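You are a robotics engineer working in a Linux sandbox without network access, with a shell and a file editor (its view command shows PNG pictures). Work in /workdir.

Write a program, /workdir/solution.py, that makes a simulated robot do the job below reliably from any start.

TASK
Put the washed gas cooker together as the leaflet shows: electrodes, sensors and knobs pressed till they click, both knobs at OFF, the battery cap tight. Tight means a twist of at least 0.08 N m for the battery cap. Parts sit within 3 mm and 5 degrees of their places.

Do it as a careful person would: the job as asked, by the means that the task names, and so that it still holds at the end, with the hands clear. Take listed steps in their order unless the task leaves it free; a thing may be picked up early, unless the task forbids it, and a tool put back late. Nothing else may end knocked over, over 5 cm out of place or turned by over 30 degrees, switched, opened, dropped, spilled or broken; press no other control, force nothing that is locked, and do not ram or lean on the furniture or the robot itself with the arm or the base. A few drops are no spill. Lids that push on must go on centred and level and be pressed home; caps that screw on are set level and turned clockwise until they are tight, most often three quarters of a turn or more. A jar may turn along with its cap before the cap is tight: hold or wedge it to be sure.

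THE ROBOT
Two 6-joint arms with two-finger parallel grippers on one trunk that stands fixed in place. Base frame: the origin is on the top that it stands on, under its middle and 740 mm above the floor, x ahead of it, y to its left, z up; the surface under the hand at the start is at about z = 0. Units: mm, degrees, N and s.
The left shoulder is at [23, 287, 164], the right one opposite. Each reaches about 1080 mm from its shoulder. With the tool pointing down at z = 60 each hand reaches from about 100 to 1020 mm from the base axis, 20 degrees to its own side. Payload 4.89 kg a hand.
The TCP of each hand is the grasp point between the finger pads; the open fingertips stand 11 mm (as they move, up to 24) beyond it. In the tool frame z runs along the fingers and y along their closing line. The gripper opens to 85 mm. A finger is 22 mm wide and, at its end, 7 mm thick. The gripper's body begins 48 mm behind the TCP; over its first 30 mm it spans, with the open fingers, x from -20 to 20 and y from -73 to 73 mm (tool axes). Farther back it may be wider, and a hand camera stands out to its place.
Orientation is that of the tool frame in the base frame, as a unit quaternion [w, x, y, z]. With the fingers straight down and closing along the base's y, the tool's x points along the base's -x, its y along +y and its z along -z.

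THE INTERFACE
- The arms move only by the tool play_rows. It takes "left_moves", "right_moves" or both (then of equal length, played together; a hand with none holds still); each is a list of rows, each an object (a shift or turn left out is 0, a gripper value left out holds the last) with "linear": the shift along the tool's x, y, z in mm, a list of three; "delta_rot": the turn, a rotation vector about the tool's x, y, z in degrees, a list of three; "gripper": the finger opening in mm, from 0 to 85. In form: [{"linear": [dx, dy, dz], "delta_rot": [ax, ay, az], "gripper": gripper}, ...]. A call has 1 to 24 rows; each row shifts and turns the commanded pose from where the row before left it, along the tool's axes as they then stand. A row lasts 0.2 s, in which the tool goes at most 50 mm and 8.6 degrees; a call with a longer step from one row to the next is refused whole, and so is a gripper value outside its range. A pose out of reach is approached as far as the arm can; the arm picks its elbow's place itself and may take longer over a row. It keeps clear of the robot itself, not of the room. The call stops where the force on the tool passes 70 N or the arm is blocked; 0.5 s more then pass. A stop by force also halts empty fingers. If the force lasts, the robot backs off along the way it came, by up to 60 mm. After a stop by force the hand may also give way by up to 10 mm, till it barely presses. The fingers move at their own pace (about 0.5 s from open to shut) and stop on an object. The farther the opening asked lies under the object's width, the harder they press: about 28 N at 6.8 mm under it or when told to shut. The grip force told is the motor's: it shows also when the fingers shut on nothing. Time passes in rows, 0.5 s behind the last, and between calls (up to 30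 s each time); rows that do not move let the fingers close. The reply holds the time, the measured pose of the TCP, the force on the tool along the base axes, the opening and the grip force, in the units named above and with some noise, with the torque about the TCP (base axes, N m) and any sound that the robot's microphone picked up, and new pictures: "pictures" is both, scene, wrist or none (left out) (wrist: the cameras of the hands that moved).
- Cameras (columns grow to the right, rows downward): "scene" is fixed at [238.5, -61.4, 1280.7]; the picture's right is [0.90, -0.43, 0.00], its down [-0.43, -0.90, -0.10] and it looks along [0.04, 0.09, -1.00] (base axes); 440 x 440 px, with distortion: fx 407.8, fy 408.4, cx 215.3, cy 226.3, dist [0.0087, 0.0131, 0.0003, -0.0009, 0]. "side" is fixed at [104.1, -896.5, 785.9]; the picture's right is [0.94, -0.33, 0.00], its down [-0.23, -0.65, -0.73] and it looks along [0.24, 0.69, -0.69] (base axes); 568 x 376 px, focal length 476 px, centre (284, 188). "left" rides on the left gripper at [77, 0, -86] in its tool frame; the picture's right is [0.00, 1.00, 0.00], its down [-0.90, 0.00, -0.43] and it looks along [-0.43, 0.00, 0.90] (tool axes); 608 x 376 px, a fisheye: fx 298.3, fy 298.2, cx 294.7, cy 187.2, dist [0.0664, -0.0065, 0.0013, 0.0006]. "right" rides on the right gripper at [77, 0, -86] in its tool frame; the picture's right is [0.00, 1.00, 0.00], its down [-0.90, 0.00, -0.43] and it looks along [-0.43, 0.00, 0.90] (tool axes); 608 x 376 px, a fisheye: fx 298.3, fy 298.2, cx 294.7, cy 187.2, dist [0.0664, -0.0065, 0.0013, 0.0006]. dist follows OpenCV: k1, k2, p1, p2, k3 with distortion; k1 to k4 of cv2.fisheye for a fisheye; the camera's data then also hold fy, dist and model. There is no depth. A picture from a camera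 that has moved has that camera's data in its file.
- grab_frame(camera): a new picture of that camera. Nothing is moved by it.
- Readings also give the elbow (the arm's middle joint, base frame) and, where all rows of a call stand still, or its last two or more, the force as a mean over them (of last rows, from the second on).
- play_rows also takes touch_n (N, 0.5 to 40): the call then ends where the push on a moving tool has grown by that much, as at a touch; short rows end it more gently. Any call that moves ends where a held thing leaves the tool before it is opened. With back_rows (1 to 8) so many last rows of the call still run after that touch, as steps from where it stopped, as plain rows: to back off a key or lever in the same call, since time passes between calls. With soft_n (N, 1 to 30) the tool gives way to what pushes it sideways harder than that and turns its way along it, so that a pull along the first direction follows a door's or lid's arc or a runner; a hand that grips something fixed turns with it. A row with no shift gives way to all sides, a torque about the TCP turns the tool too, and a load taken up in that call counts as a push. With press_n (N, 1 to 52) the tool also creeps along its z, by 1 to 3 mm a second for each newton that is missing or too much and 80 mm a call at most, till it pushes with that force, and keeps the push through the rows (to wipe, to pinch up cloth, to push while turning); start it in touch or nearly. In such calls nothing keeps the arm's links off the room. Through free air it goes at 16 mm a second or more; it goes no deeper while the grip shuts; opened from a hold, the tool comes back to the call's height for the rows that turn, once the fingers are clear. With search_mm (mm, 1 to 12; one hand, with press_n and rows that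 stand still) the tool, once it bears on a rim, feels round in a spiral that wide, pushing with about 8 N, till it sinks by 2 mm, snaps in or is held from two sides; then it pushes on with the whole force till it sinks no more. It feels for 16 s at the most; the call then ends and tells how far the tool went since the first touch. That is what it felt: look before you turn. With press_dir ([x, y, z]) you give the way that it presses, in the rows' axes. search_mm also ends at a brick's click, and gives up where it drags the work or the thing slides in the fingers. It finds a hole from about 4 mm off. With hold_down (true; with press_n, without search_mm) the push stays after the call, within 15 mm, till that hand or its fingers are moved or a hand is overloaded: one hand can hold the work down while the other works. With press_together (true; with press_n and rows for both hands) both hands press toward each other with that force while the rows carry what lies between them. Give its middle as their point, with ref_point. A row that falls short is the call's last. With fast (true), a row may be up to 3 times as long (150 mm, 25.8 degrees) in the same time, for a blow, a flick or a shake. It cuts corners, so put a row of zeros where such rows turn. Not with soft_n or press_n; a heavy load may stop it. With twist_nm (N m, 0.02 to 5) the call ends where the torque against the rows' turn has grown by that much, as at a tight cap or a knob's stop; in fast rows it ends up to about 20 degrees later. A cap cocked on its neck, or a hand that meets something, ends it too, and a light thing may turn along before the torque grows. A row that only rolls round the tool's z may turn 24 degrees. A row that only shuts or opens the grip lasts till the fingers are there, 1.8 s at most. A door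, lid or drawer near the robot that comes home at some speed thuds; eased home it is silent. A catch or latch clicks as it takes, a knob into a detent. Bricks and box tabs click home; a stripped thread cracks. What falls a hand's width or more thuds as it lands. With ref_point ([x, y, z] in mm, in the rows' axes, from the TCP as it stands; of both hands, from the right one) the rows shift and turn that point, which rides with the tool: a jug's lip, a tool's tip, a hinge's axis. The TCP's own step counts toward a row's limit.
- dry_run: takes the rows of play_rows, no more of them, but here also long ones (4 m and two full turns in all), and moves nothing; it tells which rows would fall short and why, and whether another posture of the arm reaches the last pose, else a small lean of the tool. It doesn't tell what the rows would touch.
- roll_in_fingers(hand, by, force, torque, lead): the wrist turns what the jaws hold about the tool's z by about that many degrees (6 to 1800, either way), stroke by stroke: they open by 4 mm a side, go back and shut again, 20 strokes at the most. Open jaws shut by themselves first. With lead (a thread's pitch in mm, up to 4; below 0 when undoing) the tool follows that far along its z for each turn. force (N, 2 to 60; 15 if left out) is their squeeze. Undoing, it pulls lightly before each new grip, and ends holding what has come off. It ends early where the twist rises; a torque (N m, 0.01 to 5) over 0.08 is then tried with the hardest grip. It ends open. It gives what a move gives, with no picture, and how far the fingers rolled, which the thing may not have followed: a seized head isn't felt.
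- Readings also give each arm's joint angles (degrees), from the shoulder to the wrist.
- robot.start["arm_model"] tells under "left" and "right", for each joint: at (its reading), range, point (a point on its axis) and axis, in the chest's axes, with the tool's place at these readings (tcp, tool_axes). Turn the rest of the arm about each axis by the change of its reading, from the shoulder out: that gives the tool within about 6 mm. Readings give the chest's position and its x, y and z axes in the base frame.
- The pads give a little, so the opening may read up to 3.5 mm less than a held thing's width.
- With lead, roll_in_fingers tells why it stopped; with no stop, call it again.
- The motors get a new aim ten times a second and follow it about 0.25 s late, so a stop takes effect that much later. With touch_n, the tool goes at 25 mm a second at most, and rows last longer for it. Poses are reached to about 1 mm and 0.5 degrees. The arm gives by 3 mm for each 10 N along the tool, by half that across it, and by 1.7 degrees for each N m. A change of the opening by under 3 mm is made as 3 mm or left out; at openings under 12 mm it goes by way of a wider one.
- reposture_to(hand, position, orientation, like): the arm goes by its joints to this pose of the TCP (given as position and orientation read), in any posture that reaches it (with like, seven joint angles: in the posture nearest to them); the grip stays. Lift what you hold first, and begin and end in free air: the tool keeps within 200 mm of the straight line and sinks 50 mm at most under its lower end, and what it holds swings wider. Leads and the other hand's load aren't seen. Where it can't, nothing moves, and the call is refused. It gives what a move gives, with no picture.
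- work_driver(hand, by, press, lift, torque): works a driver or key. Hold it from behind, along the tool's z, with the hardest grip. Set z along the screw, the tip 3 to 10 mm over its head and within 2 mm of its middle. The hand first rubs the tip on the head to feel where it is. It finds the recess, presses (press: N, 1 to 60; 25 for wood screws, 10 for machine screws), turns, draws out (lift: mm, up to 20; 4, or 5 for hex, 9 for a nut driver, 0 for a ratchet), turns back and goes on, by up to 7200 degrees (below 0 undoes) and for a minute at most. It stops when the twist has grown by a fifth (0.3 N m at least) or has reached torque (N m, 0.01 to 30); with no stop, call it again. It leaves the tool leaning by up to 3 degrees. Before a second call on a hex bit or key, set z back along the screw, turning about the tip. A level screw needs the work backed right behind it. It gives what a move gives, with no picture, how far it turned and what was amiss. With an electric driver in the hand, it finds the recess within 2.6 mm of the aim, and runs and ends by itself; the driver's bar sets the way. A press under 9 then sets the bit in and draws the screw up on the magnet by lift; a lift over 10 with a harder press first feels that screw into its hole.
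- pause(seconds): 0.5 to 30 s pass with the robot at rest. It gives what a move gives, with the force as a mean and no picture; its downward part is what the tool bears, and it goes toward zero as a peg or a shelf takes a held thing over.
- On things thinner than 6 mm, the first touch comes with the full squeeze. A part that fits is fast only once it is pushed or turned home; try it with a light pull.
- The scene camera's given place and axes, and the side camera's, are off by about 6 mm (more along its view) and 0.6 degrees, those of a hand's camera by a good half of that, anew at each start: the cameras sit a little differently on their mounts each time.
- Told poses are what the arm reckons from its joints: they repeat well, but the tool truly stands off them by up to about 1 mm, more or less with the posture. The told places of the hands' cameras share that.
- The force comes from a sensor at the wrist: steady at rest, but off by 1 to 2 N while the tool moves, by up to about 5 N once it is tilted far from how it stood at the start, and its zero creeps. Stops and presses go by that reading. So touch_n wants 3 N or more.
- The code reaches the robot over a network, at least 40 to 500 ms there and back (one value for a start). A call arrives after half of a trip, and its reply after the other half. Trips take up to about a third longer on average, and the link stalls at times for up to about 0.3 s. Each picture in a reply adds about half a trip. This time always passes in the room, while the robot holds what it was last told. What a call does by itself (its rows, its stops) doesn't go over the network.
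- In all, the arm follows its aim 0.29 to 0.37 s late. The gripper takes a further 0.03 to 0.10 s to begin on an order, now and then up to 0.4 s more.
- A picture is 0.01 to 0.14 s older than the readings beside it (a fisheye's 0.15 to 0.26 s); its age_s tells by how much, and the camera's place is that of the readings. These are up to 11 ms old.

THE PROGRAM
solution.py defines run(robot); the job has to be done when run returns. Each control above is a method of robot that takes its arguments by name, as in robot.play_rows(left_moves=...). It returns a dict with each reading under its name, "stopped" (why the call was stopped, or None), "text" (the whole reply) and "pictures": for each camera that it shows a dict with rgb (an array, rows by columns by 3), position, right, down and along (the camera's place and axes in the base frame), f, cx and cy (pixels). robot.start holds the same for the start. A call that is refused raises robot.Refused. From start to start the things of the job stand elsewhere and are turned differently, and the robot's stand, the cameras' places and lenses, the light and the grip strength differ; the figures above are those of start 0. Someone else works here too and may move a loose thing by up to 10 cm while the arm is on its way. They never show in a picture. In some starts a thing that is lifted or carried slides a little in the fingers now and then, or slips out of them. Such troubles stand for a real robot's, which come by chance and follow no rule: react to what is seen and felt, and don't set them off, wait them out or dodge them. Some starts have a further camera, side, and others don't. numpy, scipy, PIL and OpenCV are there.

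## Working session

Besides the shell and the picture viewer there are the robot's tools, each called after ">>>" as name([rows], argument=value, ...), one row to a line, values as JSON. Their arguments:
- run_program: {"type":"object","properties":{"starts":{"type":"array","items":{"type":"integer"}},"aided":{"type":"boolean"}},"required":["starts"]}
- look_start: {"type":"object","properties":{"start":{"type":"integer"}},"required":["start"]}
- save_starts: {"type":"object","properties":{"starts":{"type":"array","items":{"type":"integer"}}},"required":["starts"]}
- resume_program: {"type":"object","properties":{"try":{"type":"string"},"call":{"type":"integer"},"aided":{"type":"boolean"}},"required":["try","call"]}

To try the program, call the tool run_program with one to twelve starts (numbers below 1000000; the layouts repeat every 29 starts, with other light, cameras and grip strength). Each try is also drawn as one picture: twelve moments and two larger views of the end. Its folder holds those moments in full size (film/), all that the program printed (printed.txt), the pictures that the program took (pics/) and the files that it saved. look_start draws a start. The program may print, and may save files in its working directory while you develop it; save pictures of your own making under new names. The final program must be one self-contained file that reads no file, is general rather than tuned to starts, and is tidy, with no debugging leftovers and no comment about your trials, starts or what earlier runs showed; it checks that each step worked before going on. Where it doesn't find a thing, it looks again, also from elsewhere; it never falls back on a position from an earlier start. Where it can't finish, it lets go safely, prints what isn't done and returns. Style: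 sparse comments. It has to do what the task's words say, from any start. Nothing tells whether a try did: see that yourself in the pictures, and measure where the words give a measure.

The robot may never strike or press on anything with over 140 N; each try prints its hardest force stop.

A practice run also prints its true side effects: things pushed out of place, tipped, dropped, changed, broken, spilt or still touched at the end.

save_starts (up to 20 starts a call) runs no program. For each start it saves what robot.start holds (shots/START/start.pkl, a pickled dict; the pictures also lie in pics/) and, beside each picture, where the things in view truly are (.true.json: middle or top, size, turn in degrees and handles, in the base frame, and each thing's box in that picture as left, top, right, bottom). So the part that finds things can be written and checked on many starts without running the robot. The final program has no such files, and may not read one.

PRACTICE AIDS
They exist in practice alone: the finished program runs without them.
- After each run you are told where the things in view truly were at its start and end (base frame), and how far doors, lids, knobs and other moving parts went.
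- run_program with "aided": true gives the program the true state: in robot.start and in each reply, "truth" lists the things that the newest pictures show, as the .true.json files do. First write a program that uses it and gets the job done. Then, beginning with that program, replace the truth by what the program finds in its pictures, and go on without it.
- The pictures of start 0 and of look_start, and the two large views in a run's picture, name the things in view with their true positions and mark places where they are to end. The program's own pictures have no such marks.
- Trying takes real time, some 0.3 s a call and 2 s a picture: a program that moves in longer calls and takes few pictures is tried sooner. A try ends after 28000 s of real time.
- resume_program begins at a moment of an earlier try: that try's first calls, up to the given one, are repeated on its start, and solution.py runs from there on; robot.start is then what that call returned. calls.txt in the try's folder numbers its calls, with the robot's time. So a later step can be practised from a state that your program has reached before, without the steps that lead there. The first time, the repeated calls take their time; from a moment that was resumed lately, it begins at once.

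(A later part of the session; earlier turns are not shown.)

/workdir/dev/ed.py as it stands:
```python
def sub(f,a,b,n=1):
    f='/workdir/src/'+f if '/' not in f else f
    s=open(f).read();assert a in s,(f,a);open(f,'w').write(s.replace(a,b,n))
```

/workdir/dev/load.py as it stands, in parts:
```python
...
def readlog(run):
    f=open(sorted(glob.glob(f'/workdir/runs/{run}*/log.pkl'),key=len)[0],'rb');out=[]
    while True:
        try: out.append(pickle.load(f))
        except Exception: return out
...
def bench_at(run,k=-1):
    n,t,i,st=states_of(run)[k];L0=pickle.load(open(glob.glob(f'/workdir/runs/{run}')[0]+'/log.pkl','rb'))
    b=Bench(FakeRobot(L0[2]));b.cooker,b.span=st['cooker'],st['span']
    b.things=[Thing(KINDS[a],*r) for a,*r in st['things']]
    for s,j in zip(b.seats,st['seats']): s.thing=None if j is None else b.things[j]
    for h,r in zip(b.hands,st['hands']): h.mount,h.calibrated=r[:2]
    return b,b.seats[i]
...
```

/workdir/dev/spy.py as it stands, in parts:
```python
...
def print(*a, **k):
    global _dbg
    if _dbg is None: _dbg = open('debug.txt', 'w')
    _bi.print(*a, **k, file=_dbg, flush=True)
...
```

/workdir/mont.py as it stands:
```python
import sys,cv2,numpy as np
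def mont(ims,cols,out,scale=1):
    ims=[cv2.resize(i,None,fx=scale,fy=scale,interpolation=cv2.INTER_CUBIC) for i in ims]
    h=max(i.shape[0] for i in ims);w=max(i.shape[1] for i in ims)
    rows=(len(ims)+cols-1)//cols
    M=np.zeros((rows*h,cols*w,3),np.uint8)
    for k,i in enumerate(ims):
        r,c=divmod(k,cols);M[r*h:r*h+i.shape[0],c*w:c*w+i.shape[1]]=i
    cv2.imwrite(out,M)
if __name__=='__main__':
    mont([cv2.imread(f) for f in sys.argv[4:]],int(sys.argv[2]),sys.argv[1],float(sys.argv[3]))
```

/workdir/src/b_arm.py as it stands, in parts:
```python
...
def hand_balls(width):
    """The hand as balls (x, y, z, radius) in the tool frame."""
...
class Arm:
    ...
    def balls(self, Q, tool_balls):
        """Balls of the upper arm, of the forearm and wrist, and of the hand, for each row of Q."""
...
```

```bash
cd /workdir && cat src/hh_track.py src/i_plan.py
```

```text
# ---------------------------------------------------------------- parts that have gone astray

class Tracker(Scout):
    """Finds a part again that was moved or has fallen, and may lie any way up, on the table or on the cooker."""
    LEAD, FALLEN, PLAIN = 0.17, 0.35, 0.52
    fruitless = 0

    def seek_again(self, thing, mistaken=False):
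        bench = self.bench
        self.mistaken += [copy.copy(thing)] * mistaken
        if bench.over_cooker(thing.middle) or thing.perched or thing.overturned:
            return self.hunt(thing)
        lacking = bench.missing().count(thing.kind)
        bench.things.remove(thing)
        self.search(thing.middle)
        if bench.missing().count(thing.kind) > lacking:
            self.examine(thing.kind, thing.middle)

    def hunt(self, thing, keep=False):
        self.bench.things.remove(thing)
        if not self.examine(thing.kind, thing.middle):
            self.bench.add(thing) if keep else self.comb(thing.kind, thing.middle, 330)

    def search_everywhere(self, kind):
        """Each search that fails makes the next one less choosy."""
        self.search()
        if not any(thing.kind is kind for thing in self.bench.loose):
            if not self.comb(kind, self.bench.cooker[:3, 3], 1500):
                self.fruitless += 1
                self.mistaken.clear()

    def comb(self, kind, centre, radius):
        """Looks over the table round a point, then over the cooker; tells whether the part turned up."""
        bench, cells, views = self.bench, self.table_cells(), []
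        cells = cells[norm((cells - centre)[:, :2]) < radius]
        wanted = np.ones(len(cells))
        for hand in sorted(bench.ready_hands, key=lambda hand: hand.parked):
            views += self.look_over(hand, cells, wanted, 200, 3)
        bench.robot.note_hunt(self, 'comb', kind, centre, len(views))  #D
        tiles = np.unique(((cells - centre)[:, :2] / 240).round(), axis=0) * 240 + centre[:2]
        leads = [lead for tile in tiles for lead in self.fallen(kind, views, tile, on_cooker=False)]
        halves = [apply(bench.cooker, burner.centre * Y) for burner in BURNERS]
        return self.follow_up(leads, views, 4) or any(
            self.examine(kind, half) for half in halves if norm((half - centre)[:2]) < radius)

    def examine(self, kind, spot):
        """Looks at a spot from all sides; tells whether the part lies about there."""
        views = self.look_round(spot)
        self.bench.robot.note_hunt(self, 'examine', kind, spot, len(views))  #D
        leads = self.fallen(kind, views, spot[:2])
        if leads and leads[0].score > self.PLAIN and norm((leads[0].middle - spot)[:2]) < 80:
            self.bench.add(leads[0])
            return True
        return self.follow_up(leads, views, 2)

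    def follow_up(self, leads, views, count):
        """Takes more pictures of the likeliest leads, and settles for the best if they bear it out."""
        spots, found = [], []
        for lead in sorted(leads, key=lambda lead: -lead.score):
            if len(spots) < count and lead.score > self.LEAD and all(norm(lead.middle - spot) > 30 for spot in spots):
                spots.append(lead.middle)
                views = views + self.look_round(lead.middle, 45)
                self.bench.robot.note_hunt(self, 'verify', lead.kind, lead.middle, len(views))  #D
                found += self.fallen(lead.kind, views, lead.middle[:2], 30)[:1]
                if found and found[-1].score > self.PLAIN:
                    break
        best = max(found, key=lambda thing: thing.score, default=None)
        if best and best.score > self.FALLEN - 0.05 * self.fruitless:
            self.bench.add(best)
            return True
        return False

    def look_round(self, spot, turned=0):
        bench, views = self.bench, []
        height = 185 if bench.over_cooker(spot, 60) else 150
        hands = sorted(bench.ready_hands, key=lambda hand: hand.parked)
        for extra, hand in itertools.product((turned, turned + 45, turned + 22), hands):
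            sides = heading_of(hand.arm.base - spot) + extra + np.array([-135, -45, 45, 135])
            for side in sides if len(views) < 3 else ():
                options = bench.reachable(hand, [
                    shift(*(spot + compass(side) * away + compass(side + twist) * 77)[:2], height + rise)
                    @ facing(side + twist) for rise in (0, 45, 90) for away in (100, 55, 10, 150, 200)
                    for twist in (180, 150, 210, 115, 245)[:3 + 2 * (away < 150)]])
                with suppress(Trouble):
                    bench.park(hand.other)
                    views += [bench.travel(hand, T, 85, look=True) for T, _ in options[:1]]
        return views

    def unexplained(self, view):
        """The view without the edges of all that is known to be there."""
        bench, whole, view = self.bench, view, view.without()
        view.whole = whole
        known = [(bench.cooker, cooker_edges), (bench.cooker @ shift(z=-PLATE_HEIGHT), lambda eye: PLATE_RIM[
            np.sum(np.cross(PLATE_RIM[:, 3:], Z) * (eye - PLATE_RIM[:, :3]), 1) < 0])]
        for T, edges in known + [(thing.pose, thing.edges) for thing in bench.things]:
            rows = moved(T, edges(apply(inverse(T), view.eye)))
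            ends = [view.project(rows[:, :3] + half * rows[:, 3:]) for half in (-2.5, 2.5)]
            cv2.polylines(view.free, np.stack(ends, 1).round().astype(np.int32), False, 0, 3)
        return view

    def relief(self, xy, reach):
        """How high whatever is known reaches, within some way of each point of a chart."""
        bench, pitch = self.bench, xy[1, 0, 0] - xy[0, 0, 0]
        heights = np.float32(PLATE_HEIGHT) * bench.over_cooker(xy, reach)
        for x, y, _, radius, top in sorted(bench.posts().tolist(), key=lambda post: post[4]):
            column, row = np.int32(([x, y] - xy[0, 0]) / pitch).tolist()[::-1]
            heights = np.maximum(heights, cv2.circle(0 * heights, (column, row), int((radius + reach) / pitch), top, -1))
        return heights

    def vacancies(self, kind):
        return [self.bench.cooker @ seat.pose for seat in self.bench.seats if seat.kind is kind and not seat.thing]

    def fallen(self, kind, views, spot, reach=130, on_cooker=True):
        """Guesses at where the part lies round a spot, the best first."""
        bench, found, size = self.bench, [], max(kind.shape.radius, kind.shape.height / 2)
        views = [view for view in views if norm(view.eye[:2] - spot) < 400]
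        for view in views:
            view.wood = self.wood_in(view)
        views = [self.unexplained(view) for view in views]
        wide = size > 40  # such a part may hang over the cooker's edge
        floors = (0, (0, 8, 16, 28, 40) if wide else (0, 8, 16)), (PLATE_HEIGHT, (0, 6, 14, 22, 32, 40))
        for floor, rises in floors[:1 + on_cooker]:
            def allowed(xy, props):
                local = bench.on_plate(xy)
                behind = (local[..., 0] > PLATE[0, 0] + size * wide) & (np.abs(local[..., 1]) < 250)
                there = bench.over_cooker(xy) if floor else ~bench.over_cooker(xy, -size * wide) & ~behind
                propped = self.relief(xy, size + 3) >= floor + np.reshape(props, (-1, 1, 1))
                return (np.abs(xy - spot).max(-1) < reach) & there & propped

            some = views if floor or wide else [view.without(apply(bench.cooker, PLATE)) for view in views]
            search = Search(some, spot - reach - size - 10, spot + reach + size + 10, floor + np.arange(2, 170, 4))
            poses = [T for T in (self.vacancies(kind) if floor else self.racked(kind)) if norm(T[:2, 3] - spot) < reach]
            for tilt, attitudes in kind.tumblings().items() if some else ():
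                restings = [shift(z=floor + rise) @ T for rise in rises for T in attitudes]
                props = [max(rise - 3, 3 * (0 < tilt < 90)) for rise in rises for _ in attitudes]
                poses += search.candidates(kind, restings, lambda xy: allowed(xy, props), {0: 6, 90: 10}.get(tilt, 3))
            found += [(self.weigh(Thing(kind, T), some), some) for T in poses]
        found.sort(key=lambda pair: -pair[0].score)
        found = sorted((self.weigh(thing, some, 14) if i < 2 and thing.score > 0.15 else thing
                        for i, (thing, some) in enumerate(found)), key=lambda thing: -thing.score)
        for t in found[:3]: print('  fallen?', np.round(t.middle), 'tilt', round(tilt_of(t.pose)), round(t.score, 2), getattr(t, 'why', ''))  #D
        return found

    def footing(self, thing):
        """Less than 1 if the part could not rest so: if it floats, overhangs its props, or sinks into them."""
        bench, points = self.bench, apply(thing.pose, thing.kind.surface())
        room = Room(bench.posts(), [bench.body()], MAST, 0)
        gaps, sunk = (room.clearance(np.column_stack([points - drop * Z, 0 * points[:, 0]])[:, None]) for drop in (0, 3))
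        floating = gaps[(sunk < gaps - 1) | (gaps < -2)].min(initial=7)
        props = cv2.convexHull(points[gaps < max(gaps.min(), 0) + 2.5, :2].astype(np.float32))
        overhang = -cv2.pointPolygonTest(props, tuple(thing.middle[:2]), True)
        nested = (any(gap(T, thing.pose)[0] < 15 for T in self.vacancies(thing.kind))
                  or any(max(gap(T, thing.pose)[0] * 3, tilt_of(thing.pose)) < 9 for T in self.racked(thing.kind)))
        thing.feet = gaps.min(), overhang, nested  #D
        balanced = thing.kind in PINS and not thing.lying and not nested
        return (np.interp(gaps.min(), (-8, -3.5), (1 if nested else 0.4, 1)) * np.interp(floating, (2.5, 7), (1, 0.3))
                * np.interp(overhang, (4, 12), (1, 0.5)) * 0.75 ** balanced)

    @staticmethod
    def evidence(thing, views):
        """How well the views bear a part out, all of them: one alone is easily deceived."""
        met, seen = np.transpose([agreement(view, thing.kind.edges, thing.pose) for view in views])
        weights = np.minimum(seen, 0.6) + 1e-3
        colour = np.average([colour_match(thing.kind, thing.pose, view.whole) for view in views], weights=weights)
        met = np.exp(np.average(np.log(met + 0.03), weights=weights)) - 0.03
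        thing.why = [met, weights.sum(), colour]  #D
        return met * min(weights.sum() / 2, 1) ** 0.4 * (0.15 + 0.85 * colour) ** 0.4

    def weigh(self, thing, views, shakes=0):
        """Fits a part in all six degrees of freedom, either way up, and scores it. Shaking gets it out of a fit
        that is only nearly right."""
        kind, views, rng = thing.kind, best_views(thing, views, 8, 0.1, 0.12), self.bench.rng
        centre, loose = shift(z=kind.shape.height / 2), np.array([3, 3, 3, 12, 12, 0.001 if kind.round else 10])
        if len(views) < 2:
            return replace(thing, score=0)

        def nudged(T, x):
            return T @ centre @ frame(x[:3], x[3:]) @ inverse(centre)

        def fitted(T, spans=(4, 3, 2, 1.5, 1.5)):
            return nudged(T, fit(views, kind.edges, lambda x: nudged(T, x), np.zeros(6), loose, spans)[0])

        def rated(T):
            guess = Thing(kind, T)
            guess.score = self.evidence(guess, views) * self.footing(guess) * self.credit(guess)
            stem = np.mean([stem_contrast(view, T) for view in views]) if kind in PINS and guess.lying else 0
            guess.why = np.round([*guess.why, *guess.feet, stem], 2)  #D
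            return guess.score * (0.9 if guess.overturned else 1) * (1 + 1.5 * min(stem, 0.5)), rng.uniform(), guess

        rough = fitted(thing.pose, (18, 14, 12, 9, 7, 5, 4, 3)[4 * (kind.shape.radius < 40):])
        best = max(rated(fitted(T)) for T in kind.alikes(rough))
        for shake in rng.normal(0, 1, (shakes, 6)) * loose * np.repeat([0.6, min(0.5, 20 / kind.shape.radius)], 3):
            starts = kind.alikes(best[2].pose)[:2]
            best = max(best, rated(fitted(nudged(starts[rng.integers(len(starts))], shake))))
        guess = best[2]
        guess.pose = self.at_rest(guess)
        if kind is KNOB and tilt_of(guess.pose) < 30:
            guess.pose = line_up_knob(views[0].whole, guess.pose)[0]
        return guess

    @staticmethod
    def at_rest(thing):
        """The pose set level if it is nearly so, and down on the table or the plate if it nearly touches it."""
        kind, axis = thing.kind, thing.pose[:3, 2]
        tilt = tilt_of(thing.pose)
        tilt = next((level for level in (0, 90, 180) if abs(tilt - level) < 5), tilt)
        spin = turn(Z, 180) if kind.round else np.eye(4)
        T = turn(Z, heading_of(axis)) @ turn(Y, tilt) @ spin
        if not kind.round:
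            T = T @ turn(Z, heading_of((inverse(T) @ thing.pose)[:3, 0]))
        T = shift(*thing.middle) @ T @ shift(z=-kind.shape.height / 2)
        lowest = wrap(apply(T, kind.corners())[:, 2].min(), PLATE_HEIGHT)
        return shift(z=-lowest) @ T if abs(lowest) < 2.5 else T


# ---------------------------------------------------------------- choosing a grip

@dataclass
class Plan:
    """A hand takes a thing from the pose start to the pose end: to its seat if direct, else to a spot on the table."""
    thing: Thing
    hand: Hand
    hold: Hold
    start: np.ndarray
    end: np.ndarray
    cost: float
    direct: bool = True

    def adopt(self):
        """A round thing is planned for in turned poses; this hands the turn over to the hold."""
        twist = inverse(self.thing.pose) @ self.start
        self.hold, self.start, self.end = self.hold.turned(twist), self.thing.pose, self.end @ inverse(twist)
        return self


class Planner:
    MARGIN = 0.8

    def __init__(self, bench):
        self.bench = bench
        self.margin = self.MARGIN

    def options(self, kind, holds):
        """Each hold for each hand, with a long or a short approach, and its cost; the cheapest first."""
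        options = [(hold.cost + cost + 4 * (not hand.other.parked), replace(hold, back=back), hand) for hold in holds
                   for back, cost in ((kind.look_back, 0), (22, 12)) for hand in self.bench.ready_hands]
        return sorted(options, key=lambda option: option[0])

    def ease(self, hand, thing, hold, poses):
        """A cost for gripping the thing at each pose, with the ways there and back: infinite without room."""
        costs, ways = np.full(len(poses), np.inf), {}
        for i, T in enumerate(np.array(poses) @ hold.pose):
            stops = T, T @ shift(z=-18), T @ shift(z=-hold.back), shift(z=50) @ T
            way = list(itertools.takewhile(lambda q: q is not None, map(hand.arm.joints, stops)))
            if len(way) == 4 and np.ptp(way, axis=0).max() < 60:
                ways[i] = way
        if ways:
            Q, room = np.array(list(ways.values())), self.bench.room(hand, thing, other_parked=True)
            balls = np.vstack([hand_balls(hold.width), hand_balls(hold.opening)[4:]])
            clear = arm_clearance(hand.arm, Q.reshape(-1, 6), balls, room, landing=True).reshape(-1, 4).min(1)
            roll = np.abs(Q[:, 0, 5])
            strain = roll / 70 + np.maximum(roll - 155, 0) / 2 + np.abs(Q[:, 0, 1]) / 30
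            costs[list(ways)] = np.where(clear > self.margin, 40 / np.clip(clear, 1, 14) + 8 * np.maximum(1 - clear, 0)
                                         + strain, np.inf)
        return costs

    def direct(self, thing, goal, starts=None, start_costs=0):
        """The easiest way to take a thing, where it is or from one of the starts, to its goal. May be None."""
        kind, best = thing.kind, None
        starts = thing.turned() if starts is None else starts
        ends = np.array([goal @ turn(Z, a) for a in kind.turns])
        for cost, hold, hand in self.options(kind, kind.holds(Thing(kind, starts[0]))):
            if best and cost + 6 > best.cost:
                break
            picks = self.ease(hand, thing, hold, starts) + start_costs
            if cost + picks.min() + 3 >= (best.cost if best else np.inf):
                continue
            places = self.ease(hand, thing, hold.carrying, shift(z=kind.drop) @ ends)
            keyed = kind is KNOB and len(starts) == len(ends)
            i, j = [np.argmin(picks + places)] * 2 if keyed else (np.argmin(picks), np.argmin(places))
            cost += picks[i] + places[j]
            if cost < (best.cost if best else np.inf):
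                best = Plan(thing, hand, hold, starts[i], ends[j], cost)
        return best

    def free_spots(self, thing, near):
        """Places on the table with room round them (x, y, z, cost), the best first."""
        bench = self.bench
        grid = np.array(list(itertools.product(range(130, 700, 20), range(-520, 521, 20), [0])), float)
        grid[:, 1] += bench.cooker[1, 3]
        room = bench.room(bench.hands[0], thing, floor=-np.inf)
        room.balls = np.vstack([MAST] + [hand.arm.column + [0, 0, 0, 90] for hand in bench.hands])
        probes = np.column_stack([grid, np.full(len(grid), max(thing.kind.shape.radius, 17) + 20)])
        room_left = room.clearance(probes[:, None]) + 20
        costs, spots = norm(grid - near) / 60 + np.maximum(45 - room_left, 0) / 2, []
        for i in np.argsort(costs):
            if len(spots) < 18 and room_left[i] > 12 and all(norm(grid[i] - spot[:3]) > 70 for spot in spots):
                spots.append(np.r_[grid[i], costs[i]])
        return np.reshape(spots, (-1, 4))

    def landings(self, plan, spots, tilt=0):
        """The poses in which the plan's hand can set its thing down on the spots, and their costs."""
        kind = plan.thing.kind
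        rests = [LYING] if plan.thing.lying else [shift()]
        if tilt:
            fingers = plan.hold.pose[:3, 2]
            rests = [turn(Y, tilt) @ turn(Z, a - heading_of(fingers)) for a in (0, 180)]
        poses = np.array([upright(*spot[:3], yaw) @ kind.laid(rest)
                          for spot in spots for rest in rests for yaw in range(0, 360, 30)]).reshape(-1, 4, 4)
        costs = self.ease(plan.hand, plan.thing, plan.hold.carrying, shift(z=2.5 + kind.drop) @ poses)
        costs += np.repeat(spots[:, 3], 12 * len(rests))
        return poses[costs < np.inf], costs[costs < np.inf]

    def somewhere(self, plan):
        """A pose on the table for a thing that the hand has to get rid of."""
        spots = self.free_spots(plan.thing, plan.hand.pose[:3, 3])
        for tilt in (0, 30, 60, 90, 180):
            poses, costs = self.landings(plan, spots, tilt)
            if len(poses):
                return poses[costs.argmin()]
        return plan.start

    def picks(self, thing, goal, holds, count):
        """The easiest ways to grip a thing."""
        picks, starts = [], thing.turned()
        for cost, hold, hand in self.options(thing.kind, holds):
            if len(picks) >= count and cost + 3 > picks[count - 1].cost:
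                break
            costs = self.ease(hand, thing, hold, starts) + cost
            if costs.min() < np.inf:
                picks.append(Plan(thing, hand, hold, starts[costs.argmin()], goal, costs.min(), direct=False))
                picks.sort(key=lambda plan: plan.cost)
        return picks[:count]

    def by_way_of_table(self, thing, goal):
        """A way to move a thing to a spot on the table from which it can be taken to its goal. May be None."""
        spots = self.free_spots(thing, (thing.middle + goal[:3, 3]) / 2)
        picks = self.picks(thing, goal, thing.kind.shifting_holds(thing), 5)
        if thing.lying and not picks:
            picks = self.picks(thing, goal, thing.kind.shifting_holds(thing, self.bench.rng), 5)
        for plan, some in itertools.product(picks, (spots[:6], spots[6:])):
            poses, costs = self.landings(plan, some)
            onward = len(poses) and self.direct(thing, goal, poses, costs)
            if onward:
                return replace(plan, end=onward.start, cost=plan.cost + onward.cost)
        return None

    def clearing(self, thing):
        """A way to take away a loose neighbour that leaves no room for the fingers. May be None."""
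        def distance(other):
            return min(norm(thing.middle[:2] - post[:2]) - post[3] for post in other.kind.posts(other.pose))

        for other in sorted(self.bench.loose, key=distance):
            racked = isinstance(other.kind, Rod) and not other.lying and other.pose[2, 3] > 2
            if distance(other) < thing.kind.shape.radius + 50 and other is not thing and other.kind is not RACK and not racked:
                spots = self.free_spots(other, other.middle)
                spots = spots[norm(spots[:, :2] - thing.middle[:2]) > other.kind.shape.radius + 110]
                for plan in self.picks(other, None, other.kind.shifting_holds(other), 4):
                    poses, costs = self.landings(plan, spots, 180 * other.overturned)
                    if len(poses):
                        return replace(plan, end=poses[costs.argmin()])
        return None

    def turning_over(self, thing):
        """A way to stand an overturned thing on its edge, leaning so that it falls right way up. May be None."""
        if thing.lying or tilt_of(thing.pose) < 25:
            return None
        spots = self.free_spots(thing, thing.middle)[:8]
        picks = self.picks(thing, None, thing.kind.shifting_holds(thing), 40)
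        for tilt, plan in itertools.product((50, 62, 72, 90, 180), picks):
            poses, costs = self.landings(plan, spots, tilt)
            if len(poses) and (tilt < 180 or thing.pose[2, 3] > thing.kind.shape.height + 5):
                return replace(plan, end=poses[costs.argmin()])
        return None
```

```bash
cd /workdir && cat dev/story.py dev/load.py && python3 - <<'E'
import sys; sys.path.insert(0,'dev')
from ed import sub
sub('src/hh_track.py',"        self.mistaken += [copy.copy(thing)] * mistaken\n","        if mistaken:\n            self.mistaken.append(copy.copy(thing))\n",1)
E
grep -n -B12 -A6 "#59" runs/023_start73/debug.txt | tail -40; cat runs/023_start73/debug.txt | tail -30
```

```text
import sys,re,glob
def vec(l,i=0): return re.findall(r'\[([^\[\]]*)\]',l)[i].split()
def iv(l,i=0): return ','.join(str(round(float(a))) for a in vec(l,i))
for run in sys.argv[1:]:
  for d in sorted(glob.glob('/workdir/runs/'+run),key=lambda s:int(s.split('start')[1])):
    print('#####',d.split('/')[-1]);rows=[];first=False
    for l in open(d+'/debug.txt'):
        l=l.rstrip()
        if l.startswith('=='):
            m=l.split('#');rows.append([m[0].split()[1],m[0].split()[-2][:5],m[1].split()[0],[]]);continue
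        if not rows:
            if l.startswith('  missing') and '[]' not in l: print(l)
            continue
        o=rows[-1][3]
        if l.startswith('  plan'): o.append(l.split()[1][0].upper()+l.split()[2][0]+('/t'+l.split('tilt')[1].split()[0] if l.split('tilt')[1].split()[0] not in('0','90') else '')+('>'+l.split()[-1] if l.split()[-1] not in('0','90') else ''))
        elif l.startswith('  look'):
            m=l.split(']')[2].split()[0]
            if m=='None' or float(m)<.42: o.append('look'+m)
        elif l.startswith('  INJECT'): o.append('INJ')
        elif 'left the tool' in l: o.append('DROP')
        elif 'passes' in l or 'blocked' in l: o.append('STOP')
        elif l.startswith('  hunt'): first=True;o.append('ex' if 'examine' in l else 'COMB');comb='comb' in l.split()[1]
        elif l.startswith('  fallen?') and first and not comb: first=False;o[-1]+='('+iv(l)+' t'+l.split('tilt')[1].split()[0]+' '+l.split('tilt')[1].split()[1]+')'
        elif l.startswith('  missing'): o.append('srch'+('' if '[]' in l else '!'))
        elif l.startswith('  pressed'):
            if abs(float(vec(l)[2]))>3 and l.endswith('False') and rows[-1][0]!='19': o.append('pr'+vec(l)[2])
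        elif l.startswith('  searched'): o.append('sp'+vec(l)[2])
        elif l.startswith('  seen at'): o.append('seen'+l.split()[-1])
        elif l.startswith('  pushed'): o.append('push'+l[-5:].strip()[0])
        elif l.startswith('  seated'): o.append('ok' if float(l.split()[-2])>.42 else 'ok?'+l.split()[-2])
        elif l.startswith('  set down'): o.append('sd')
        elif l.startswith('  COOKER'): o.append('CM')
        elif l.startswith('SKIP'): o.append('SKIP')
        elif not l.startswith((' ','END')): o.append('<'+l.split(': ')[-1].replace('there is ','').replace('it slipped out of the fingers','slip').replace('no room to grip it','room').replace('was stopped on its way','stop').replace('the left arm ','').replace('the right arm ','')[:22]+'>')
    last=None;out=[]
    for i,k,n,o in rows:
        if i!=last: out.append([f'{i} {k} #{n}:'])
        t=' '.join(o);t=re.sub(r'(INJ|DROP) <(stop|slip)>',r'\1',t)
        out[-1].append(t);last=i
    for o in out:
        t=' | '.join(o[1:])
        if not re.fullmatch(r'((S[lr] sd|[DS][lr]) \| )*D[lr] ok',t): print(o[0],t[:420])
import glob,pickle,json,sys,os,cv2,numpy as np
sys.path.insert(0,'/workdir')
from mont import mont
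for _f in sorted(glob.glob('/workdir/src/*.py')): exec(compile(open(_f).read(),_f,'exec'))
def pk(f): return pickle.load(open(f,'rb'))
def bgr(a): return np.ascontiguousarray(a[...,::-1])
def tool_of(rd,h):
    M=np.eye(4);M[:3,:3]=Rotation.from_quat(np.roll(rd[h+'_orientation'],-1)).as_matrix();M[:3,3]=rd[h+'_position'];return M
def oldview(l,mount=np.zeros(6)):
    v=View(l[2],mount,tool_of(l[3],l[1]));v.hide_fingers(l[3][l[1]+'_width']);return v
def overlay(v,T,E,scale=3,half=None,centre=None,g=0.8,mask=False):
    uv=v.project(apply(T,E[:,:3]))
    im=v.rgb.copy()
    if mask: im[v.free==0]=im[v.free==0]*.6+[0,0,90]
    c=np.round(uv.mean(0) if centre is None else v.project(np.array(centre,float))).astype(int)
    if half:
        hx,hy=half if isinstance(half,tuple) else (half,half)
        im=cv2.copyMakeBorder(im,400,400,400,400,0);c=np.clip(c,0,[607,375]);im=im[c[1]+400-hy:c[1]+400+hy,c[0]+400-hx:c[0]+400+hx];uv=uv-c+[hx,hy]
    im=(255*(im/max(1,im.max()))**g).astype(np.uint8)
    im=cv2.resize(bgr(im),None,fx=scale,fy=scale,interpolation=cv2.INTER_CUBIC)
    for p in uv: cv2.circle(im,tuple(np.round(((p+.5)*scale-.5)*8).astype(int).clip(-30000,30000)),8,(0,255,0),-1,cv2.LINE_AA,3)
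    return cv2.rotate(im,cv2.ROTATE_180)
def freefit(views,model,P,names,spans=(5,3,2,1.5,1.5,1.5),mount=None):
    # model(P,eye_world)->world edges ; fit the named dims
    x=np.array([P[n] for n in names],float)
    def px(x):
        Q=dict(P);Q.update(zip(names,x));out=[]
        for v in views:
            if mount: v.remount(np.array([Q[mount+str(i)] for i in range(6)]))
            out.append(model(Q,v.eye))
        return out
    for span in spans:
        sh=px(x);f=[seek_edges(v,s[:,:3],s[:,3:],span) for v,s in zip(views,sh)]
        uv,n,off,w0,seen=(np.concatenate(a) for a in zip(*f))
        J=[]
        for d in np.eye(len(x))*.02:
            s2=px(x+d);J.append(((np.vstack([v.project(s[:,:3]) for v,s in zip(views,s2)])-uv)*n).sum(1)/.02)
        J=np.clip(np.array(J).T,-30,30);st=np.zeros(len(x))
        for sc in (1,.5,.3,.3):
            w=w0/(1+((off-J@st)/(sc*span))**2)**2
            st=np.linalg.solve(J.T*w@J+np.eye(len(x))*.3,J.T*w@off)
        x=x+st
    px(x);P.update(zip(names,x));r=off-J@st
    print('met',round((w0*(abs(r)<1)).sum()/seen.sum(),2),'rms',round(np.sqrt((w*r*r).sum()/w.sum()),2),' '.join(f'{n}={P[n]:.2f}' for n in names))
def place(T,E): return np.hstack([apply(T,E[:,:3]),E[:,3:]@T[:3,:3].T])
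def circ(r,z,c=(0,0),n=40): return circle(r,z,c,n)
def cont(rims,eye,c=(0,0),n=40,hole=False):
    circles=np.array([circle(r,z,c,n) for r,z in rims]);sight=circles[...,:3]-eye
    reach=(sight/-sight[...,2:]*np.cross(circles[...,3:],Z)).sum(-1)
    return circles[np.argmin(reach,0) if hole else np.argmax(reach,0),np.arange(n)]
def seg(a,b,n): 
    a,b=np.array(a,float),np.array(b,float);return np.hstack([a+np.outer((np.arange(n)+.5)/n,b-a),np.tile((b-a)/norm(b-a),(n,1))])
def readlog(run):
    f=open(sorted(glob.glob(f'/workdir/runs/{run}*/log.pkl'),key=len)[0],'rb');out=[]
    while True:
        try: out.append(pickle.load(f))
        except Exception: return out
class FakeRobot:
    def __init__(s,start): s.start=start
def logviews(L,mounts=None):
    rdg=dict(L[0][2]);fr=FakeRobot(L[0][2]);H={s:Hand(fr,s,rdg) for s in('left','right')};H['left'].other,H['right'].other=H['right'],H['left']
    out=[]
    for n,(name,kw,r,tag) in enumerate(L):
        H['left'].note(r)
        for c in r.get('pictures',{}):
            if c in H:
                if mounts: H[c].mount=mounts[c]
                v=H[c].view(r);v.side=c;v.n=n;v.tag=tag;v.width=H[c].width;out.append(v)
    return out
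def unproj(v,uv,z):
    from scipy.optimize import least_squares
    g=v.eye+v.pose[:3,2]*(z-v.eye[2])/v.pose[2,2]
    return least_squares(lambda p:v.project(np.array([*p,z]))-uv,g[:2]).x
def why(job,hand,T,w,thing,landing=True):
    q=hand.arm.joints(T)
    if q is None: return 'no ik'
    room=job.room(hand,thing,True);tb=hand_balls(w);near,far,hb=hand.arm.balls(q,tb)
    c=[room.clearance(hb[:,i:i+1],landing)[0] for i in range(len(tb))];i=int(np.argmin(c))
    links=np.concatenate([near,far],1);links[...,3]+=8
    own=np.concatenate([near[:,:8],hand.arm.column[None]],1)
    return f'q={q.round()} hand {c[i]:.1f} ball {tb[i].round()} at {hb[0,i,:3].round(1)} links {room.clearance(links)[0]:.0f} own {ball_gap(hb,own)[0]-22:.0f} {ball_gap(far[:,5:],own)[0]-20:.0f} {ball_gap(hb[:,1:4],far[:,:9])[0]-12:.0f}'
def truth_of(s):
    out={}
    for f in sorted(glob.glob(f'/workdir/shots/{s%29}/**/*.true.json',recursive=True)):
        d=json.load(open(f));d=d if isinstance(d,list) else d.get('things',d)
        for t in d: out[(t['name'],tuple(t['centre']))]=t
    return list(out.values())
def true_cooker(s):
    t=[t for t in truth_of(s) if 'cooker' in t['name']][0]
    return upright(*t['centre'][:2],61.4,wrap(t['yaw']+90,180))@shift(x=-7.7)
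def startviews(st):
    rdg=dict(st);fr=FakeRobot(st);H={s:Hand(fr,s,rdg) for s in('left','right')};H['left'].other,H['right'].other=H['right'],H['left']
    vs=[H[s].view(st) for s in H]
    for c in('scene','side'):
        if c in st['pictures']:
            v=View(st['pictures'][c]);v.hide_balls(np.vstack([h.balls() for h in H.values()]+[MAST]));vs.append(v)
    return vs
def survey_data(run):
    d=glob.glob(f'/workdir/runs/{run}')[0];L=readlog(run);st=pk(d+'/state.pkl')
    V=logviews(L,{s:st[s][1] for s in st});C=[st[s][0] for s in st][-1]
    return [v for v in V if v.n>0],C
def data(s):
    C,D=pk(f'/workdir/data/{s}.pkl');V=[]
    for d in D:
        v=View.__new__(View);v.__dict__.update(d);v.rgb=v.rgb.astype(np.float32);V.append(v)
    return C,V
def datasets(): return sorted(int(os.path.basename(f)[:-4]) for f in glob.glob('/workdir/data/*.pkl'))
KINDS={k.name:k for k in {s.kind for s in seats()}}
def kind_of(n): return KINDS.get({'ignition battery':'battery','white spark electrode':'spark electrode','copper flame sensor':'flame sensor'}.get(n,n))
def mosaic(C,V,pitch=1.0,low=None,high=None,z=3):
    ch=Chart(low or (0,C[1,3]-620),high or (780,C[1,3]+620),pitch);best=np.zeros(ch.xy.shape[:2]);im=np.zeros(best.shape+(3,))
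    for v in V:
        v=v.without(apply(C,BODY));rgb,free=ch.picture(v,z);q=free*1000./norm(ch.points(5)-v.eye);q[q<1000/520]=0
        m=q>best;im[m]=rgb[m];best[m]=q[m]
    return ch,bgr(im.astype(np.uint8))
def offline_bench(s,C):
    b=Bench(FakeRobot(pk(f'/workdir/shots/{s%29}/start.pkl')));b.cooker=C
    for h in b.hands: h.calibrated=True
    return b
import re
def textof(run):
    d=glob.glob(f'/workdir/runs/{run}')[0];return open(d+'/debug.txt' if os.path.exists(d+'/debug.txt') else d+'/printed.txt').read()
def mounts_of(run):
    M={'left':np.zeros(6),'right':np.zeros(6)}
    for l in textof(run).split('\n'):
        if l.startswith('calibrated'): M[l.split()[1]]=np.array(re.findall(r'\[([^\]]*)\]',l)[1].split(),float)
    return M
def grid(ims,n,f='/tmp/a.png'):
    ims=list(ims)
    while len(ims)%n: ims.append(ims[0]*0)
    cv2.imwrite(f,np.vstack([np.hstack(ims[i:i+n]) for i in range(0,len(ims),n)]))
def label(im,t): cv2.putText(im,t,(5,18),0,.55,(0,255,0),2);return im
KINDS['rack']=RACK
def bench_from_log(run):
    tx=textof(run).split('\n');s=int(run.split('start')[1]);C=true_cooker(s);b=offline_bench(s,C)
    for l in tx:
        if l.startswith('=='): break
        if l.startswith('  found'):
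            k=KINDS[l[8:l.index('[')].strip()];m=np.array(re.findall(r'\[([^\]]*)\]',l)[0].split(),float);a=float(l.split(']')[1].split()[0])
            T=upright(*m,a)@shift(-k.shape.height/2)@LYING if isinstance(k,Rod) and m[2]<15 else upright(*m[:2],round(m[2]-k.shape.height/2)*(isinstance(k,Rod)),a)
            b.add(Thing(k,T))
    return b
def why(b,hand,T,w,thing,landing=True):
    q=hand.arm.joints(T)
    if q is None: return 'no ik'
    room=b.room(hand,thing,True);tb=hand_balls(w);near,far,hb=hand.arm.balls(q,tb)
    c=[room.clearance(hb[:,i:i+1],landing)[0] if tb[i,3]>0 or i%4==0 else 99 for i in range(len(tb))];i=int(np.argmin(c))
    links=np.concatenate([near,far],1);links[:,2:,3]+=8;links[:,:4,2]+=90
    own=np.concatenate([near[:,:8],hand.arm.column[None]],1)
    return f'q={q.round()} hand {c[i]:.1f} ball {tb[i].round()} at {hb[0,i,:3].round(1)} links {room.clearance(links)[0]:.0f} own {ball_gap(hb,own)[0]-22:.0f} {ball_gap(far[:,5:],own)[0]-20:.0f} {ball_gap(hb[:,1:4],far[:,:9])[0]-12:.0f}'
def best_why(b,thing,holds,poses,n=3):
    for hand in b.hands:
        room=b.room(hand,thing,True);rows=[]
        for h in holds:
            for P in poses:
                q=hand.arm.joints(P@h.pose)
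                if q is not None: rows.append((arm_clearance(hand.arm,q[None],np.vstack([hand_balls(h.width),hand_balls(h.opening)[4:]]),room,True)[0],h,P))
        for c,h,P in sorted(rows,key=lambda r:-r[0])[:n]: print('  ',hand.side,round(c,1),'cost',round(h.cost,1),why(b,hand,P@h.pose,h.opening,thing))
def states_of(run):
    f=open(glob.glob(f'/workdir/runs/{run}')[0]+'/states.pkl','rb');out=[]
    while True:
        try: out.append(pickle.load(f))
        except Exception: return out
def recalibrate(run,L=None):
    # mounts for logs, with the present camera model
    d=glob.glob(f'/workdir/runs/{run}')[0]
    if os.path.exists(d+'/mounts.pkl'): return pk(d+'/mounts.pkl')
    V=[v for v in logviews(L or readlog(run)) if v.n>0];C=states_of(run)[0][3]['cooker'];M={}
    for s in('left','right'):
        vs=[v for v in V if v.side==s][:3]
        def prepare(x):
            for v in vs: v.remount(x[4:])
        x,met,seen=fit(vs,cooker_edges,lambda x:C@upright(*x[:4]),np.zeros(10),(5,5,.4,2,3,3,4,.4,.4,.4),(10,8,6,4,3,2,2,1.5),prepare)
        M[s]=x[4:];print(s,x.round(2),round(met,2))
    pickle.dump(M,open(d+'/mounts.pkl','wb'));return M
def hold_from_log(kind,line,lying):
    cost=float(line.split(']')[1].split()[0]);rv=np.array(re.findall(r'\[([^\]]*)\]',line)[1].split(),float)
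    z=frame(rotvec=rv)[:3,:3]
    hs=kind.holds(Thing(kind,LYING if lying else shift()))
    hs=[h for h in hs if abs(h.cost-cost)<.06]
    return hs[0] if lying else min(hs,key=lambda h:norm(h.pose[2,:3]-z[2]))
def inhand_views(run):
    L=readlog(run);V={v.n:v for v in logviews(L,recalibrate(run,L))};tx=textof(run).split('\n');out=[]
    for l in tx:
        if l.startswith('=='): n0=int(l.split('#')[1].split()[0]);kind=KINDS[' '.join(l.split('#')[0].split()[2:-1])];first=True
        if l.startswith('  plan'): pl=l
        if l.startswith('  in hand') and first:
            first=False;m=np.array(re.findall(r'\[([^\]]*)\]',pl)[0].split(),float)
            h=hold_from_log(kind,pl,isinstance(kind,Rod) and m[2]<12)
            v=V[sorted(k for k in V if k>n0 and abs(V[k].width-h.width)<2.5)[0]];out.append((kind,h,v))
    return out
def bench_at(run,k=-1):
    n,t,i,st=states_of(run)[k];L0=pickle.load(open(glob.glob(f'/workdir/runs/{run}')[0]+'/log.pkl','rb'))
    b=Bench(FakeRobot(L0[2]));b.cooker,b.span=st['cooker'],st['span']
    b.things=[Thing(KINDS[a],*r) for a,*r in st['things']]
    for s,j in zip(b.seats,st['seats']): s.thing=None if j is None else b.things[j]
    for h,r in zip(b.hands,st['hands']): h.mount,h.calibrated=r[:2]
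    return b,b.seats[i]
def hunts_of(run):
    f=open(glob.glob(f'/workdir/runs/{run}')[0]+'/hunts.pkl','rb');out=[]
    while True:
        try: out.append(pickle.load(f))
        except Exception: return out
def bench_of(run,st):
    L0=pickle.load(open(glob.glob(f'/workdir/runs/{run}')[0]+'/log.pkl','rb'))
    b=Bench(FakeRobot(L0[2]));b.cooker,b.span=st['cooker'],st['span']
    b.things=[Thing(KINDS[a],*r) for a,*r in st['things']]
    for s,j in zip(b.seats,st['seats']): s.thing=None if j is None else b.things[j]
    for h,r in zip(b.hands,st['hands']): h.mount,h.calibrated=r[:2]
    return b
def views_of(run,n0=0,n1=10**6):
    st=states_of(run)[0][3];M={s:h[0] for s,h in zip(('left','right'),st['hands'])}
    f=open(glob.glob(f'/workdir/runs/{run}')[0]+'/log.pkl','rb');L=[]
    while len(L)<=n1:
        try: e=pickle.load(f)
        except Exception: break
        if 0<len(L)<n0: e[2]['pictures']={}
        L.append(e)
    return [v for v in logviews(L,M) if v.n>=max(n0,1)]
def crop(v,p,half=(80,60),scale=2,text=''):
    return label(overlay(v,frame(p),np.zeros((1,3)),scale,half),text or str(v.n))
def show(ims,n):
    if os.path.exists('/tmp/a.png'): os.remove('/tmp/a.png')
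    grid(ims,n)
_starts={}
def hunt(name):
    h=pk(glob.glob(f'/workdir/hunts/{name}*')[0]);V=[]
    for d in h['views']:
        v=View.__new__(View);v.__dict__.update(d);v.rgb=v.rgb.astype(np.float32);V.append(v)
    h['views']=V;h['bench']=bench_of(h['run'],h['state']);h['k']=KINDS[h['kind']];return h
37-  down [0.4 0.3 7.4] [1.6 0.  0.5] 9.0 False
38-   #47 play_rows {'press_n': 24, 'press_dir': [-0.9055441293839959, -0.001666145579969469, 0.4242488110732755], 'search_mm': 4} None {'the left tool went since the first touch': [-0.8, -0.9, -2.1]}
39-  pressed [-0.  -1.6  0.1] [ 8.1 -0.2  5.2] 9.0 False
40-  seen at [-0.4 -0.9  1.1] 0.79
41-  cooker [-0.1 -0.7  0.3] [ 0.09  0.18 -0.17] 0.72 0.82
42-  seated [-1.3  0.1  0.9] [ 0. -0.  0.] 0.73 0.68
43-  cooker [ 0.7 -0.6 -0.2] [ 0.03 -0.01  0.03] 0.66 0.77
44-   #55 play_rows {'touch_n': 4} stopped in row 7 (left hand): the force on the tool changed by as much as was asked; the commanded pose now li 
45-  on top [0.  0.2 2.9] [-0.2 -0.4  1.5]
46-   #56 play_rows {'press_n': 32, 'press_dir': [-0.0010198796542008044, -0.003867543629851678, 0.9999920009438886]} None {'heard': 'snap'}
47-  pushed [ 0.6 -0.3  1.2] [-4.2  4.7 31.9] True
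48-== 1 flame sensor 0 # 57 248.6
49:   #59 play_rows {} stopped in row 10 (left hand): the arm was blocked (upper arm on something outside); the commanded pose is now {'the left upper arm leant on something, up to 1258 N': ''}
50-END 59 288.2 492 63
  found flame sensor [ 220. -107.    4.] 77 0.31
  found spark electrode [170.  20.   4.] 78 0.68
  found spark electrode [198. -38.   4.] 80 0.65
  missing [] 19
  found flame sensor [ 221. -107.    4.] 82 0.36
  missing [] 20
== 0 flame sensor 0 # 33 167.2
  plan direct left [ 155. -128.    4.] tilt 90 1.7 9 55 [155.  63. -34.] 12.6 [504. -23.  68.] 0
  look [ 144.2 -139.2    4.4] [0.6 0.9] 0.76 [1.27 0.68] False
   #37 play_rows {'touch_n': 3} stopped in row 14 (left hand): the force on the tool changed by as much as was asked; the commanded pose now l 
  at [-0.1  0.1  0.3] [ 0.3 -0.3  1.1]
  shut [0.  0.  0.2] [ 0.2 -0.5  0.7] 9.0
  lifted [ 0.5  0.  -0.1] 9.0 49
  in hand [ 0.2  0.  -0. ] 0.61 slid [ 0.3  0.1 -5. ] 0.66 9.0
  cooker [-1.  -0.5  0.5] [0.06 0.14 0.03] 0.73 0.71
   #46 play_rows {'touch_n': 4} stopped in row 6 (left hand): the force on the tool changed by as much as was asked; the commanded pose now li 
  down [0.4 0.3 7.4] [1.6 0.  0.5] 9.0 False
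   #47 play_rows {'press_n': 24, 'press_dir': [-0.9055441293839959, -0.001666145579969469, 0.4242488110732755], 'search_mm': 4} None {'the left tool went since the first touch': [-0.8, -0.9, -2.1]}
  pressed [-0.  -1.6  0.1] [ 8.1 -0.2  5.2] 9.0 False
  seen at [-0.4 -0.9  1.1] 0.79
  cooker [-0.1 -0.7  0.3] [ 0.09  0.18 -0.17] 0.72 0.82
  seated [-1.3  0.1  0.9] [ 0. -0.  0.] 0.73 0.68
  cooker [ 0.7 -0.6 -0.2] [ 0.03 -0.01  0.03] 0.66 0.77
   #55 play_rows {'touch_n': 4} stopped in row 7 (left hand): the force on the tool changed by as much as was asked; the commanded pose now li 
  on top [0.  0.2 2.9] [-0.2 -0.4  1.5]
   #56 play_rows {'press_n': 32, 'press_dir': [-0.0010198796542008044, -0.003867543629851678, 0.9999920009438886]} None {'heard': 'snap'}
  pushed [ 0.6 -0.3  1.2] [-4.2  4.7 31.9] True
== 1 flame sensor 0 # 57 248.6
   #59 play_rows {} stopped in row 10 (left hand): the arm was blocked (upper arm on something outside); the commanded pose is now {'the left upper arm leant on something, up to 1258 N': ''}
END 59 288.2 492 63
```

View /workdir/runs/023_start73/film.png

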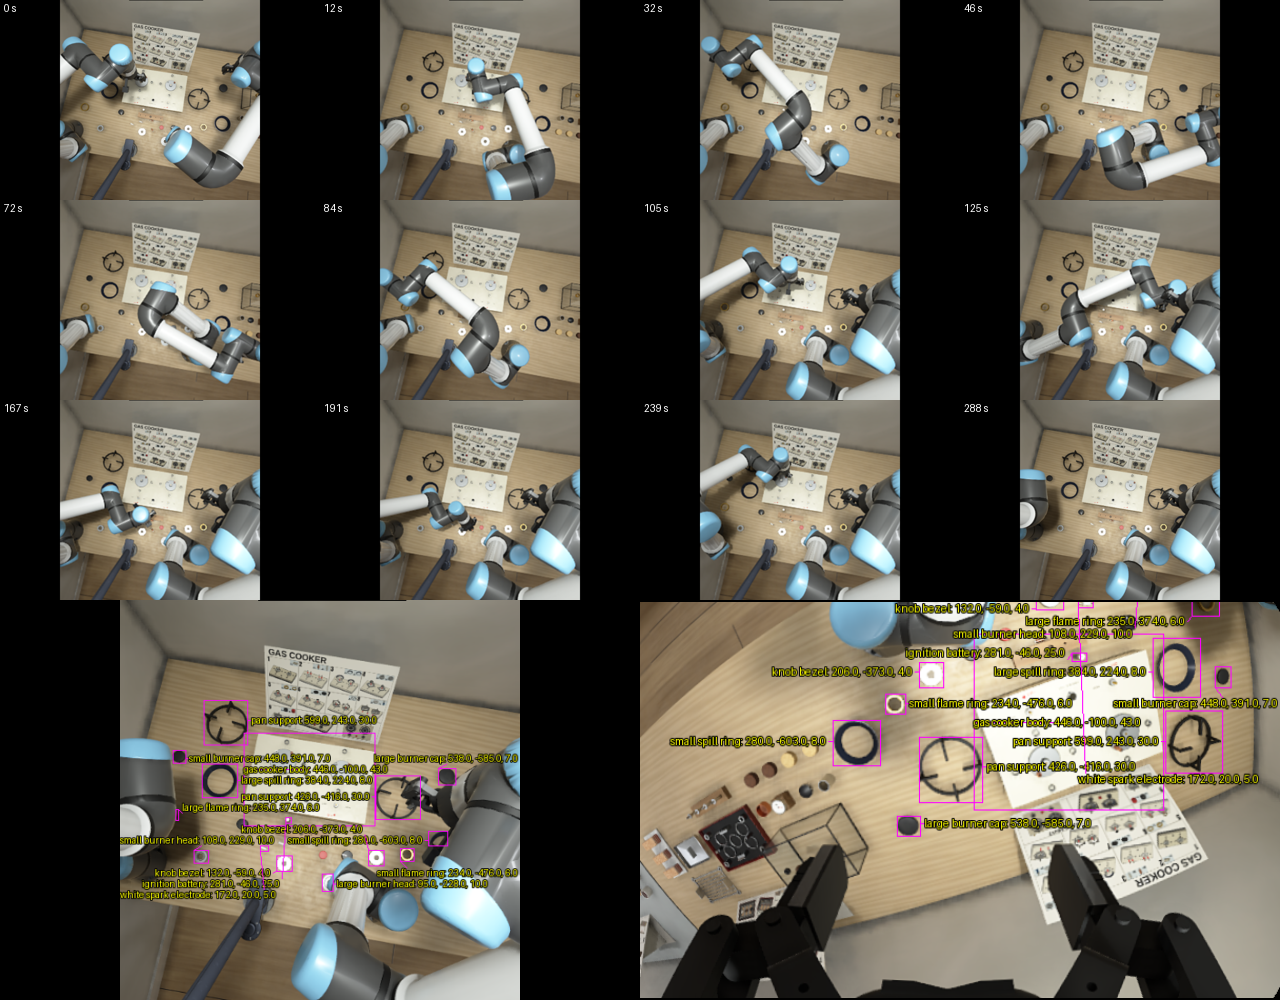

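```bash
cd /workdir && cat > dev/t50.py <<'E'
import sys; sys.path.insert(0,'/workdir/dev')
from load import *
np.set_printoptions(suppress=True,linewidth=200,precision=1)
for run,ns in (('023_start73',(58,59)),('023_start68',(180,181,182,183)),('023_start64',(125,126,127))):
    L=readlog(run);b,_=bench_at(run,0)
    print(run,'cooker',b.cooker[:3,3],'span',b.span, 'wall',max(b.cooker[1,3]+b.span[1],525))
    for n in ns:
        name,kw,r,tag=L[n];side='left' if 'left_moves' in kw else 'right'
        h=b.hands[side=='right'];q=np.delete(r[side+'_joint angles'],2)
        near,far,hand=h.arm.balls(q,hand_balls(85))
        print(n,side,tag,q,r[side+'_position'],'elbow',r[side+'_elbow'],'ymax near',(near[0,:,1]+near[0,:,3]).max().round(),near[0,np.argmax(near[0,:,1]+near[0,:,3])],'far',(far[0,:,1]+far[0,:,3]).max().round(), 'hand',(hand[0,:,1]+hand[0,:,3]).max().round())
        print('    ',[k for k in r if 'leant' in k],str(r['stopped'])[:100])
E
python3 dev/t50.py; grep -l leant runs/0*/debug.txt | head -30; grep -h "wall" runs/02[0-3]*/printed.txt | head
```

```text
023_start73 cooker [436.8 -99.6  61.5] span [np.float64(-570.7146769979034), 628] wall 528.3657027609624
58 left 1 flame sensor [-15.8 -43.2  46.9  29.7  88.2 -12. ] [31.5, 264.6, 691.5] elbow [-217.9, 334.1, 474.0] ymax near 415.0 [ 79.1 352.6 163.9  62. ] far 398.0 hand 339.0
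     [] None
59 left 1 flame sensor [-109.1  -36.7   40.     3.    88.   -91.7] [238.2, 341.6, 653.7] elbow [149.9, 182.9, 504.9] ymax near 533.0 [190.4 465.2 163.9  68. ] far 386.0 hand 416.0
     ['the left upper arm leant on something, up to 1258 N'] stopped in row 10 (left hand): the arm was blocked (upper arm on something outside); the commanded p
023_start68 cooker [ 446.9 -105.4   61.5] span [-565, 628] wall 525
180 left 5 small spill ring [ 23.   25.8  99.6 131.4  49.    9.2] [518.7, -92.9, 147.7] elbow [228.0, 341.1, 547.1] ymax near 418.0 [ 32.6 355.6 164.   62. ] far 363.0 hand 20.0
     [] None
181 left 6 large burner head [ 18.4 -39.1  70.9  39.2  92.2  44.1] [86.2, 280.3, 600.5] elbow [-196.1, 498.0, 494.0] ymax near 562.0 [-196.5  498.   493.8   64. ] far 530.0 hand 352.0
     ['the left forearm leant on something, up to 413 N'] stopped in row 23 (left hand): the arm was blocked (forearm on something outside); the commanded pos
182 left 6 large burner head [-21.6 -22.   55.2  33.3  90.1   0.7] [254.4, 353.2, 644.6] elbow [-85.0, 355.0, 558.0] ymax near 419.0 [-85.5 354.9 558.1  64. ] far 490.0 hand 426.0
     ['the left forearm leant on something, up to 4 N'] None
183 right 6 large burner head [-45.9 -12.7 152.2 151.4 109.4  57.2] [311.5, -602.1, 77.3] elbow [0.1, -348.0, 578.9] ymax near -189.0 [  94.1 -256.9  578.6   68. ] far -337.0 hand -469.0
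     [] None
023_start64 cooker [437.2 -99.6  61.5] span [np.float64(-619.3897872739849), 628] wall 528.3507405600994
125 left 3 spark electrode [ 23.7  40.  102.2 159.6  26.2 109.1] [505.8, -159.1, 107.3] elbow [306.9, 303.9, 490.1] ymax near 418.0 [ 31.8 356.  164.2  62. ] far 331.0 hand -21.0
     [] stopped in row 5 (left hand): the force on the tool changed by as much as was asked; the commanded p
126 left 3 spark electrode [ 22.4  46.  102.2 169.   17.9 112. ] [506.0, -157.7, 92.1] elbow [340.0, 297.0, 459.0] ymax near 417.0 [ 33.2 355.4 164.2  62. ] far 327.0 hand -14.0
     ['the left forearm leant on something, up to 19 N'] stopped in row 8 (left hand): it sank and bears again, or is held from two sides; the commanded pose
127 left 3 spark electrode [ 22.4  46.  102.2 168.9  17.9 112. ] [506.0, -157.7, 92.1] elbow [340.0, 297.0, 459.0] ymax near 417.0 [ 33.2 355.4 164.2  62. ] far 327.0 hand -14.0
     [] None
runs/021_start25/debug.txt
runs/023_start64/debug.txt
runs/023_start68/debug.txt
runs/023_start73/debug.txt
```

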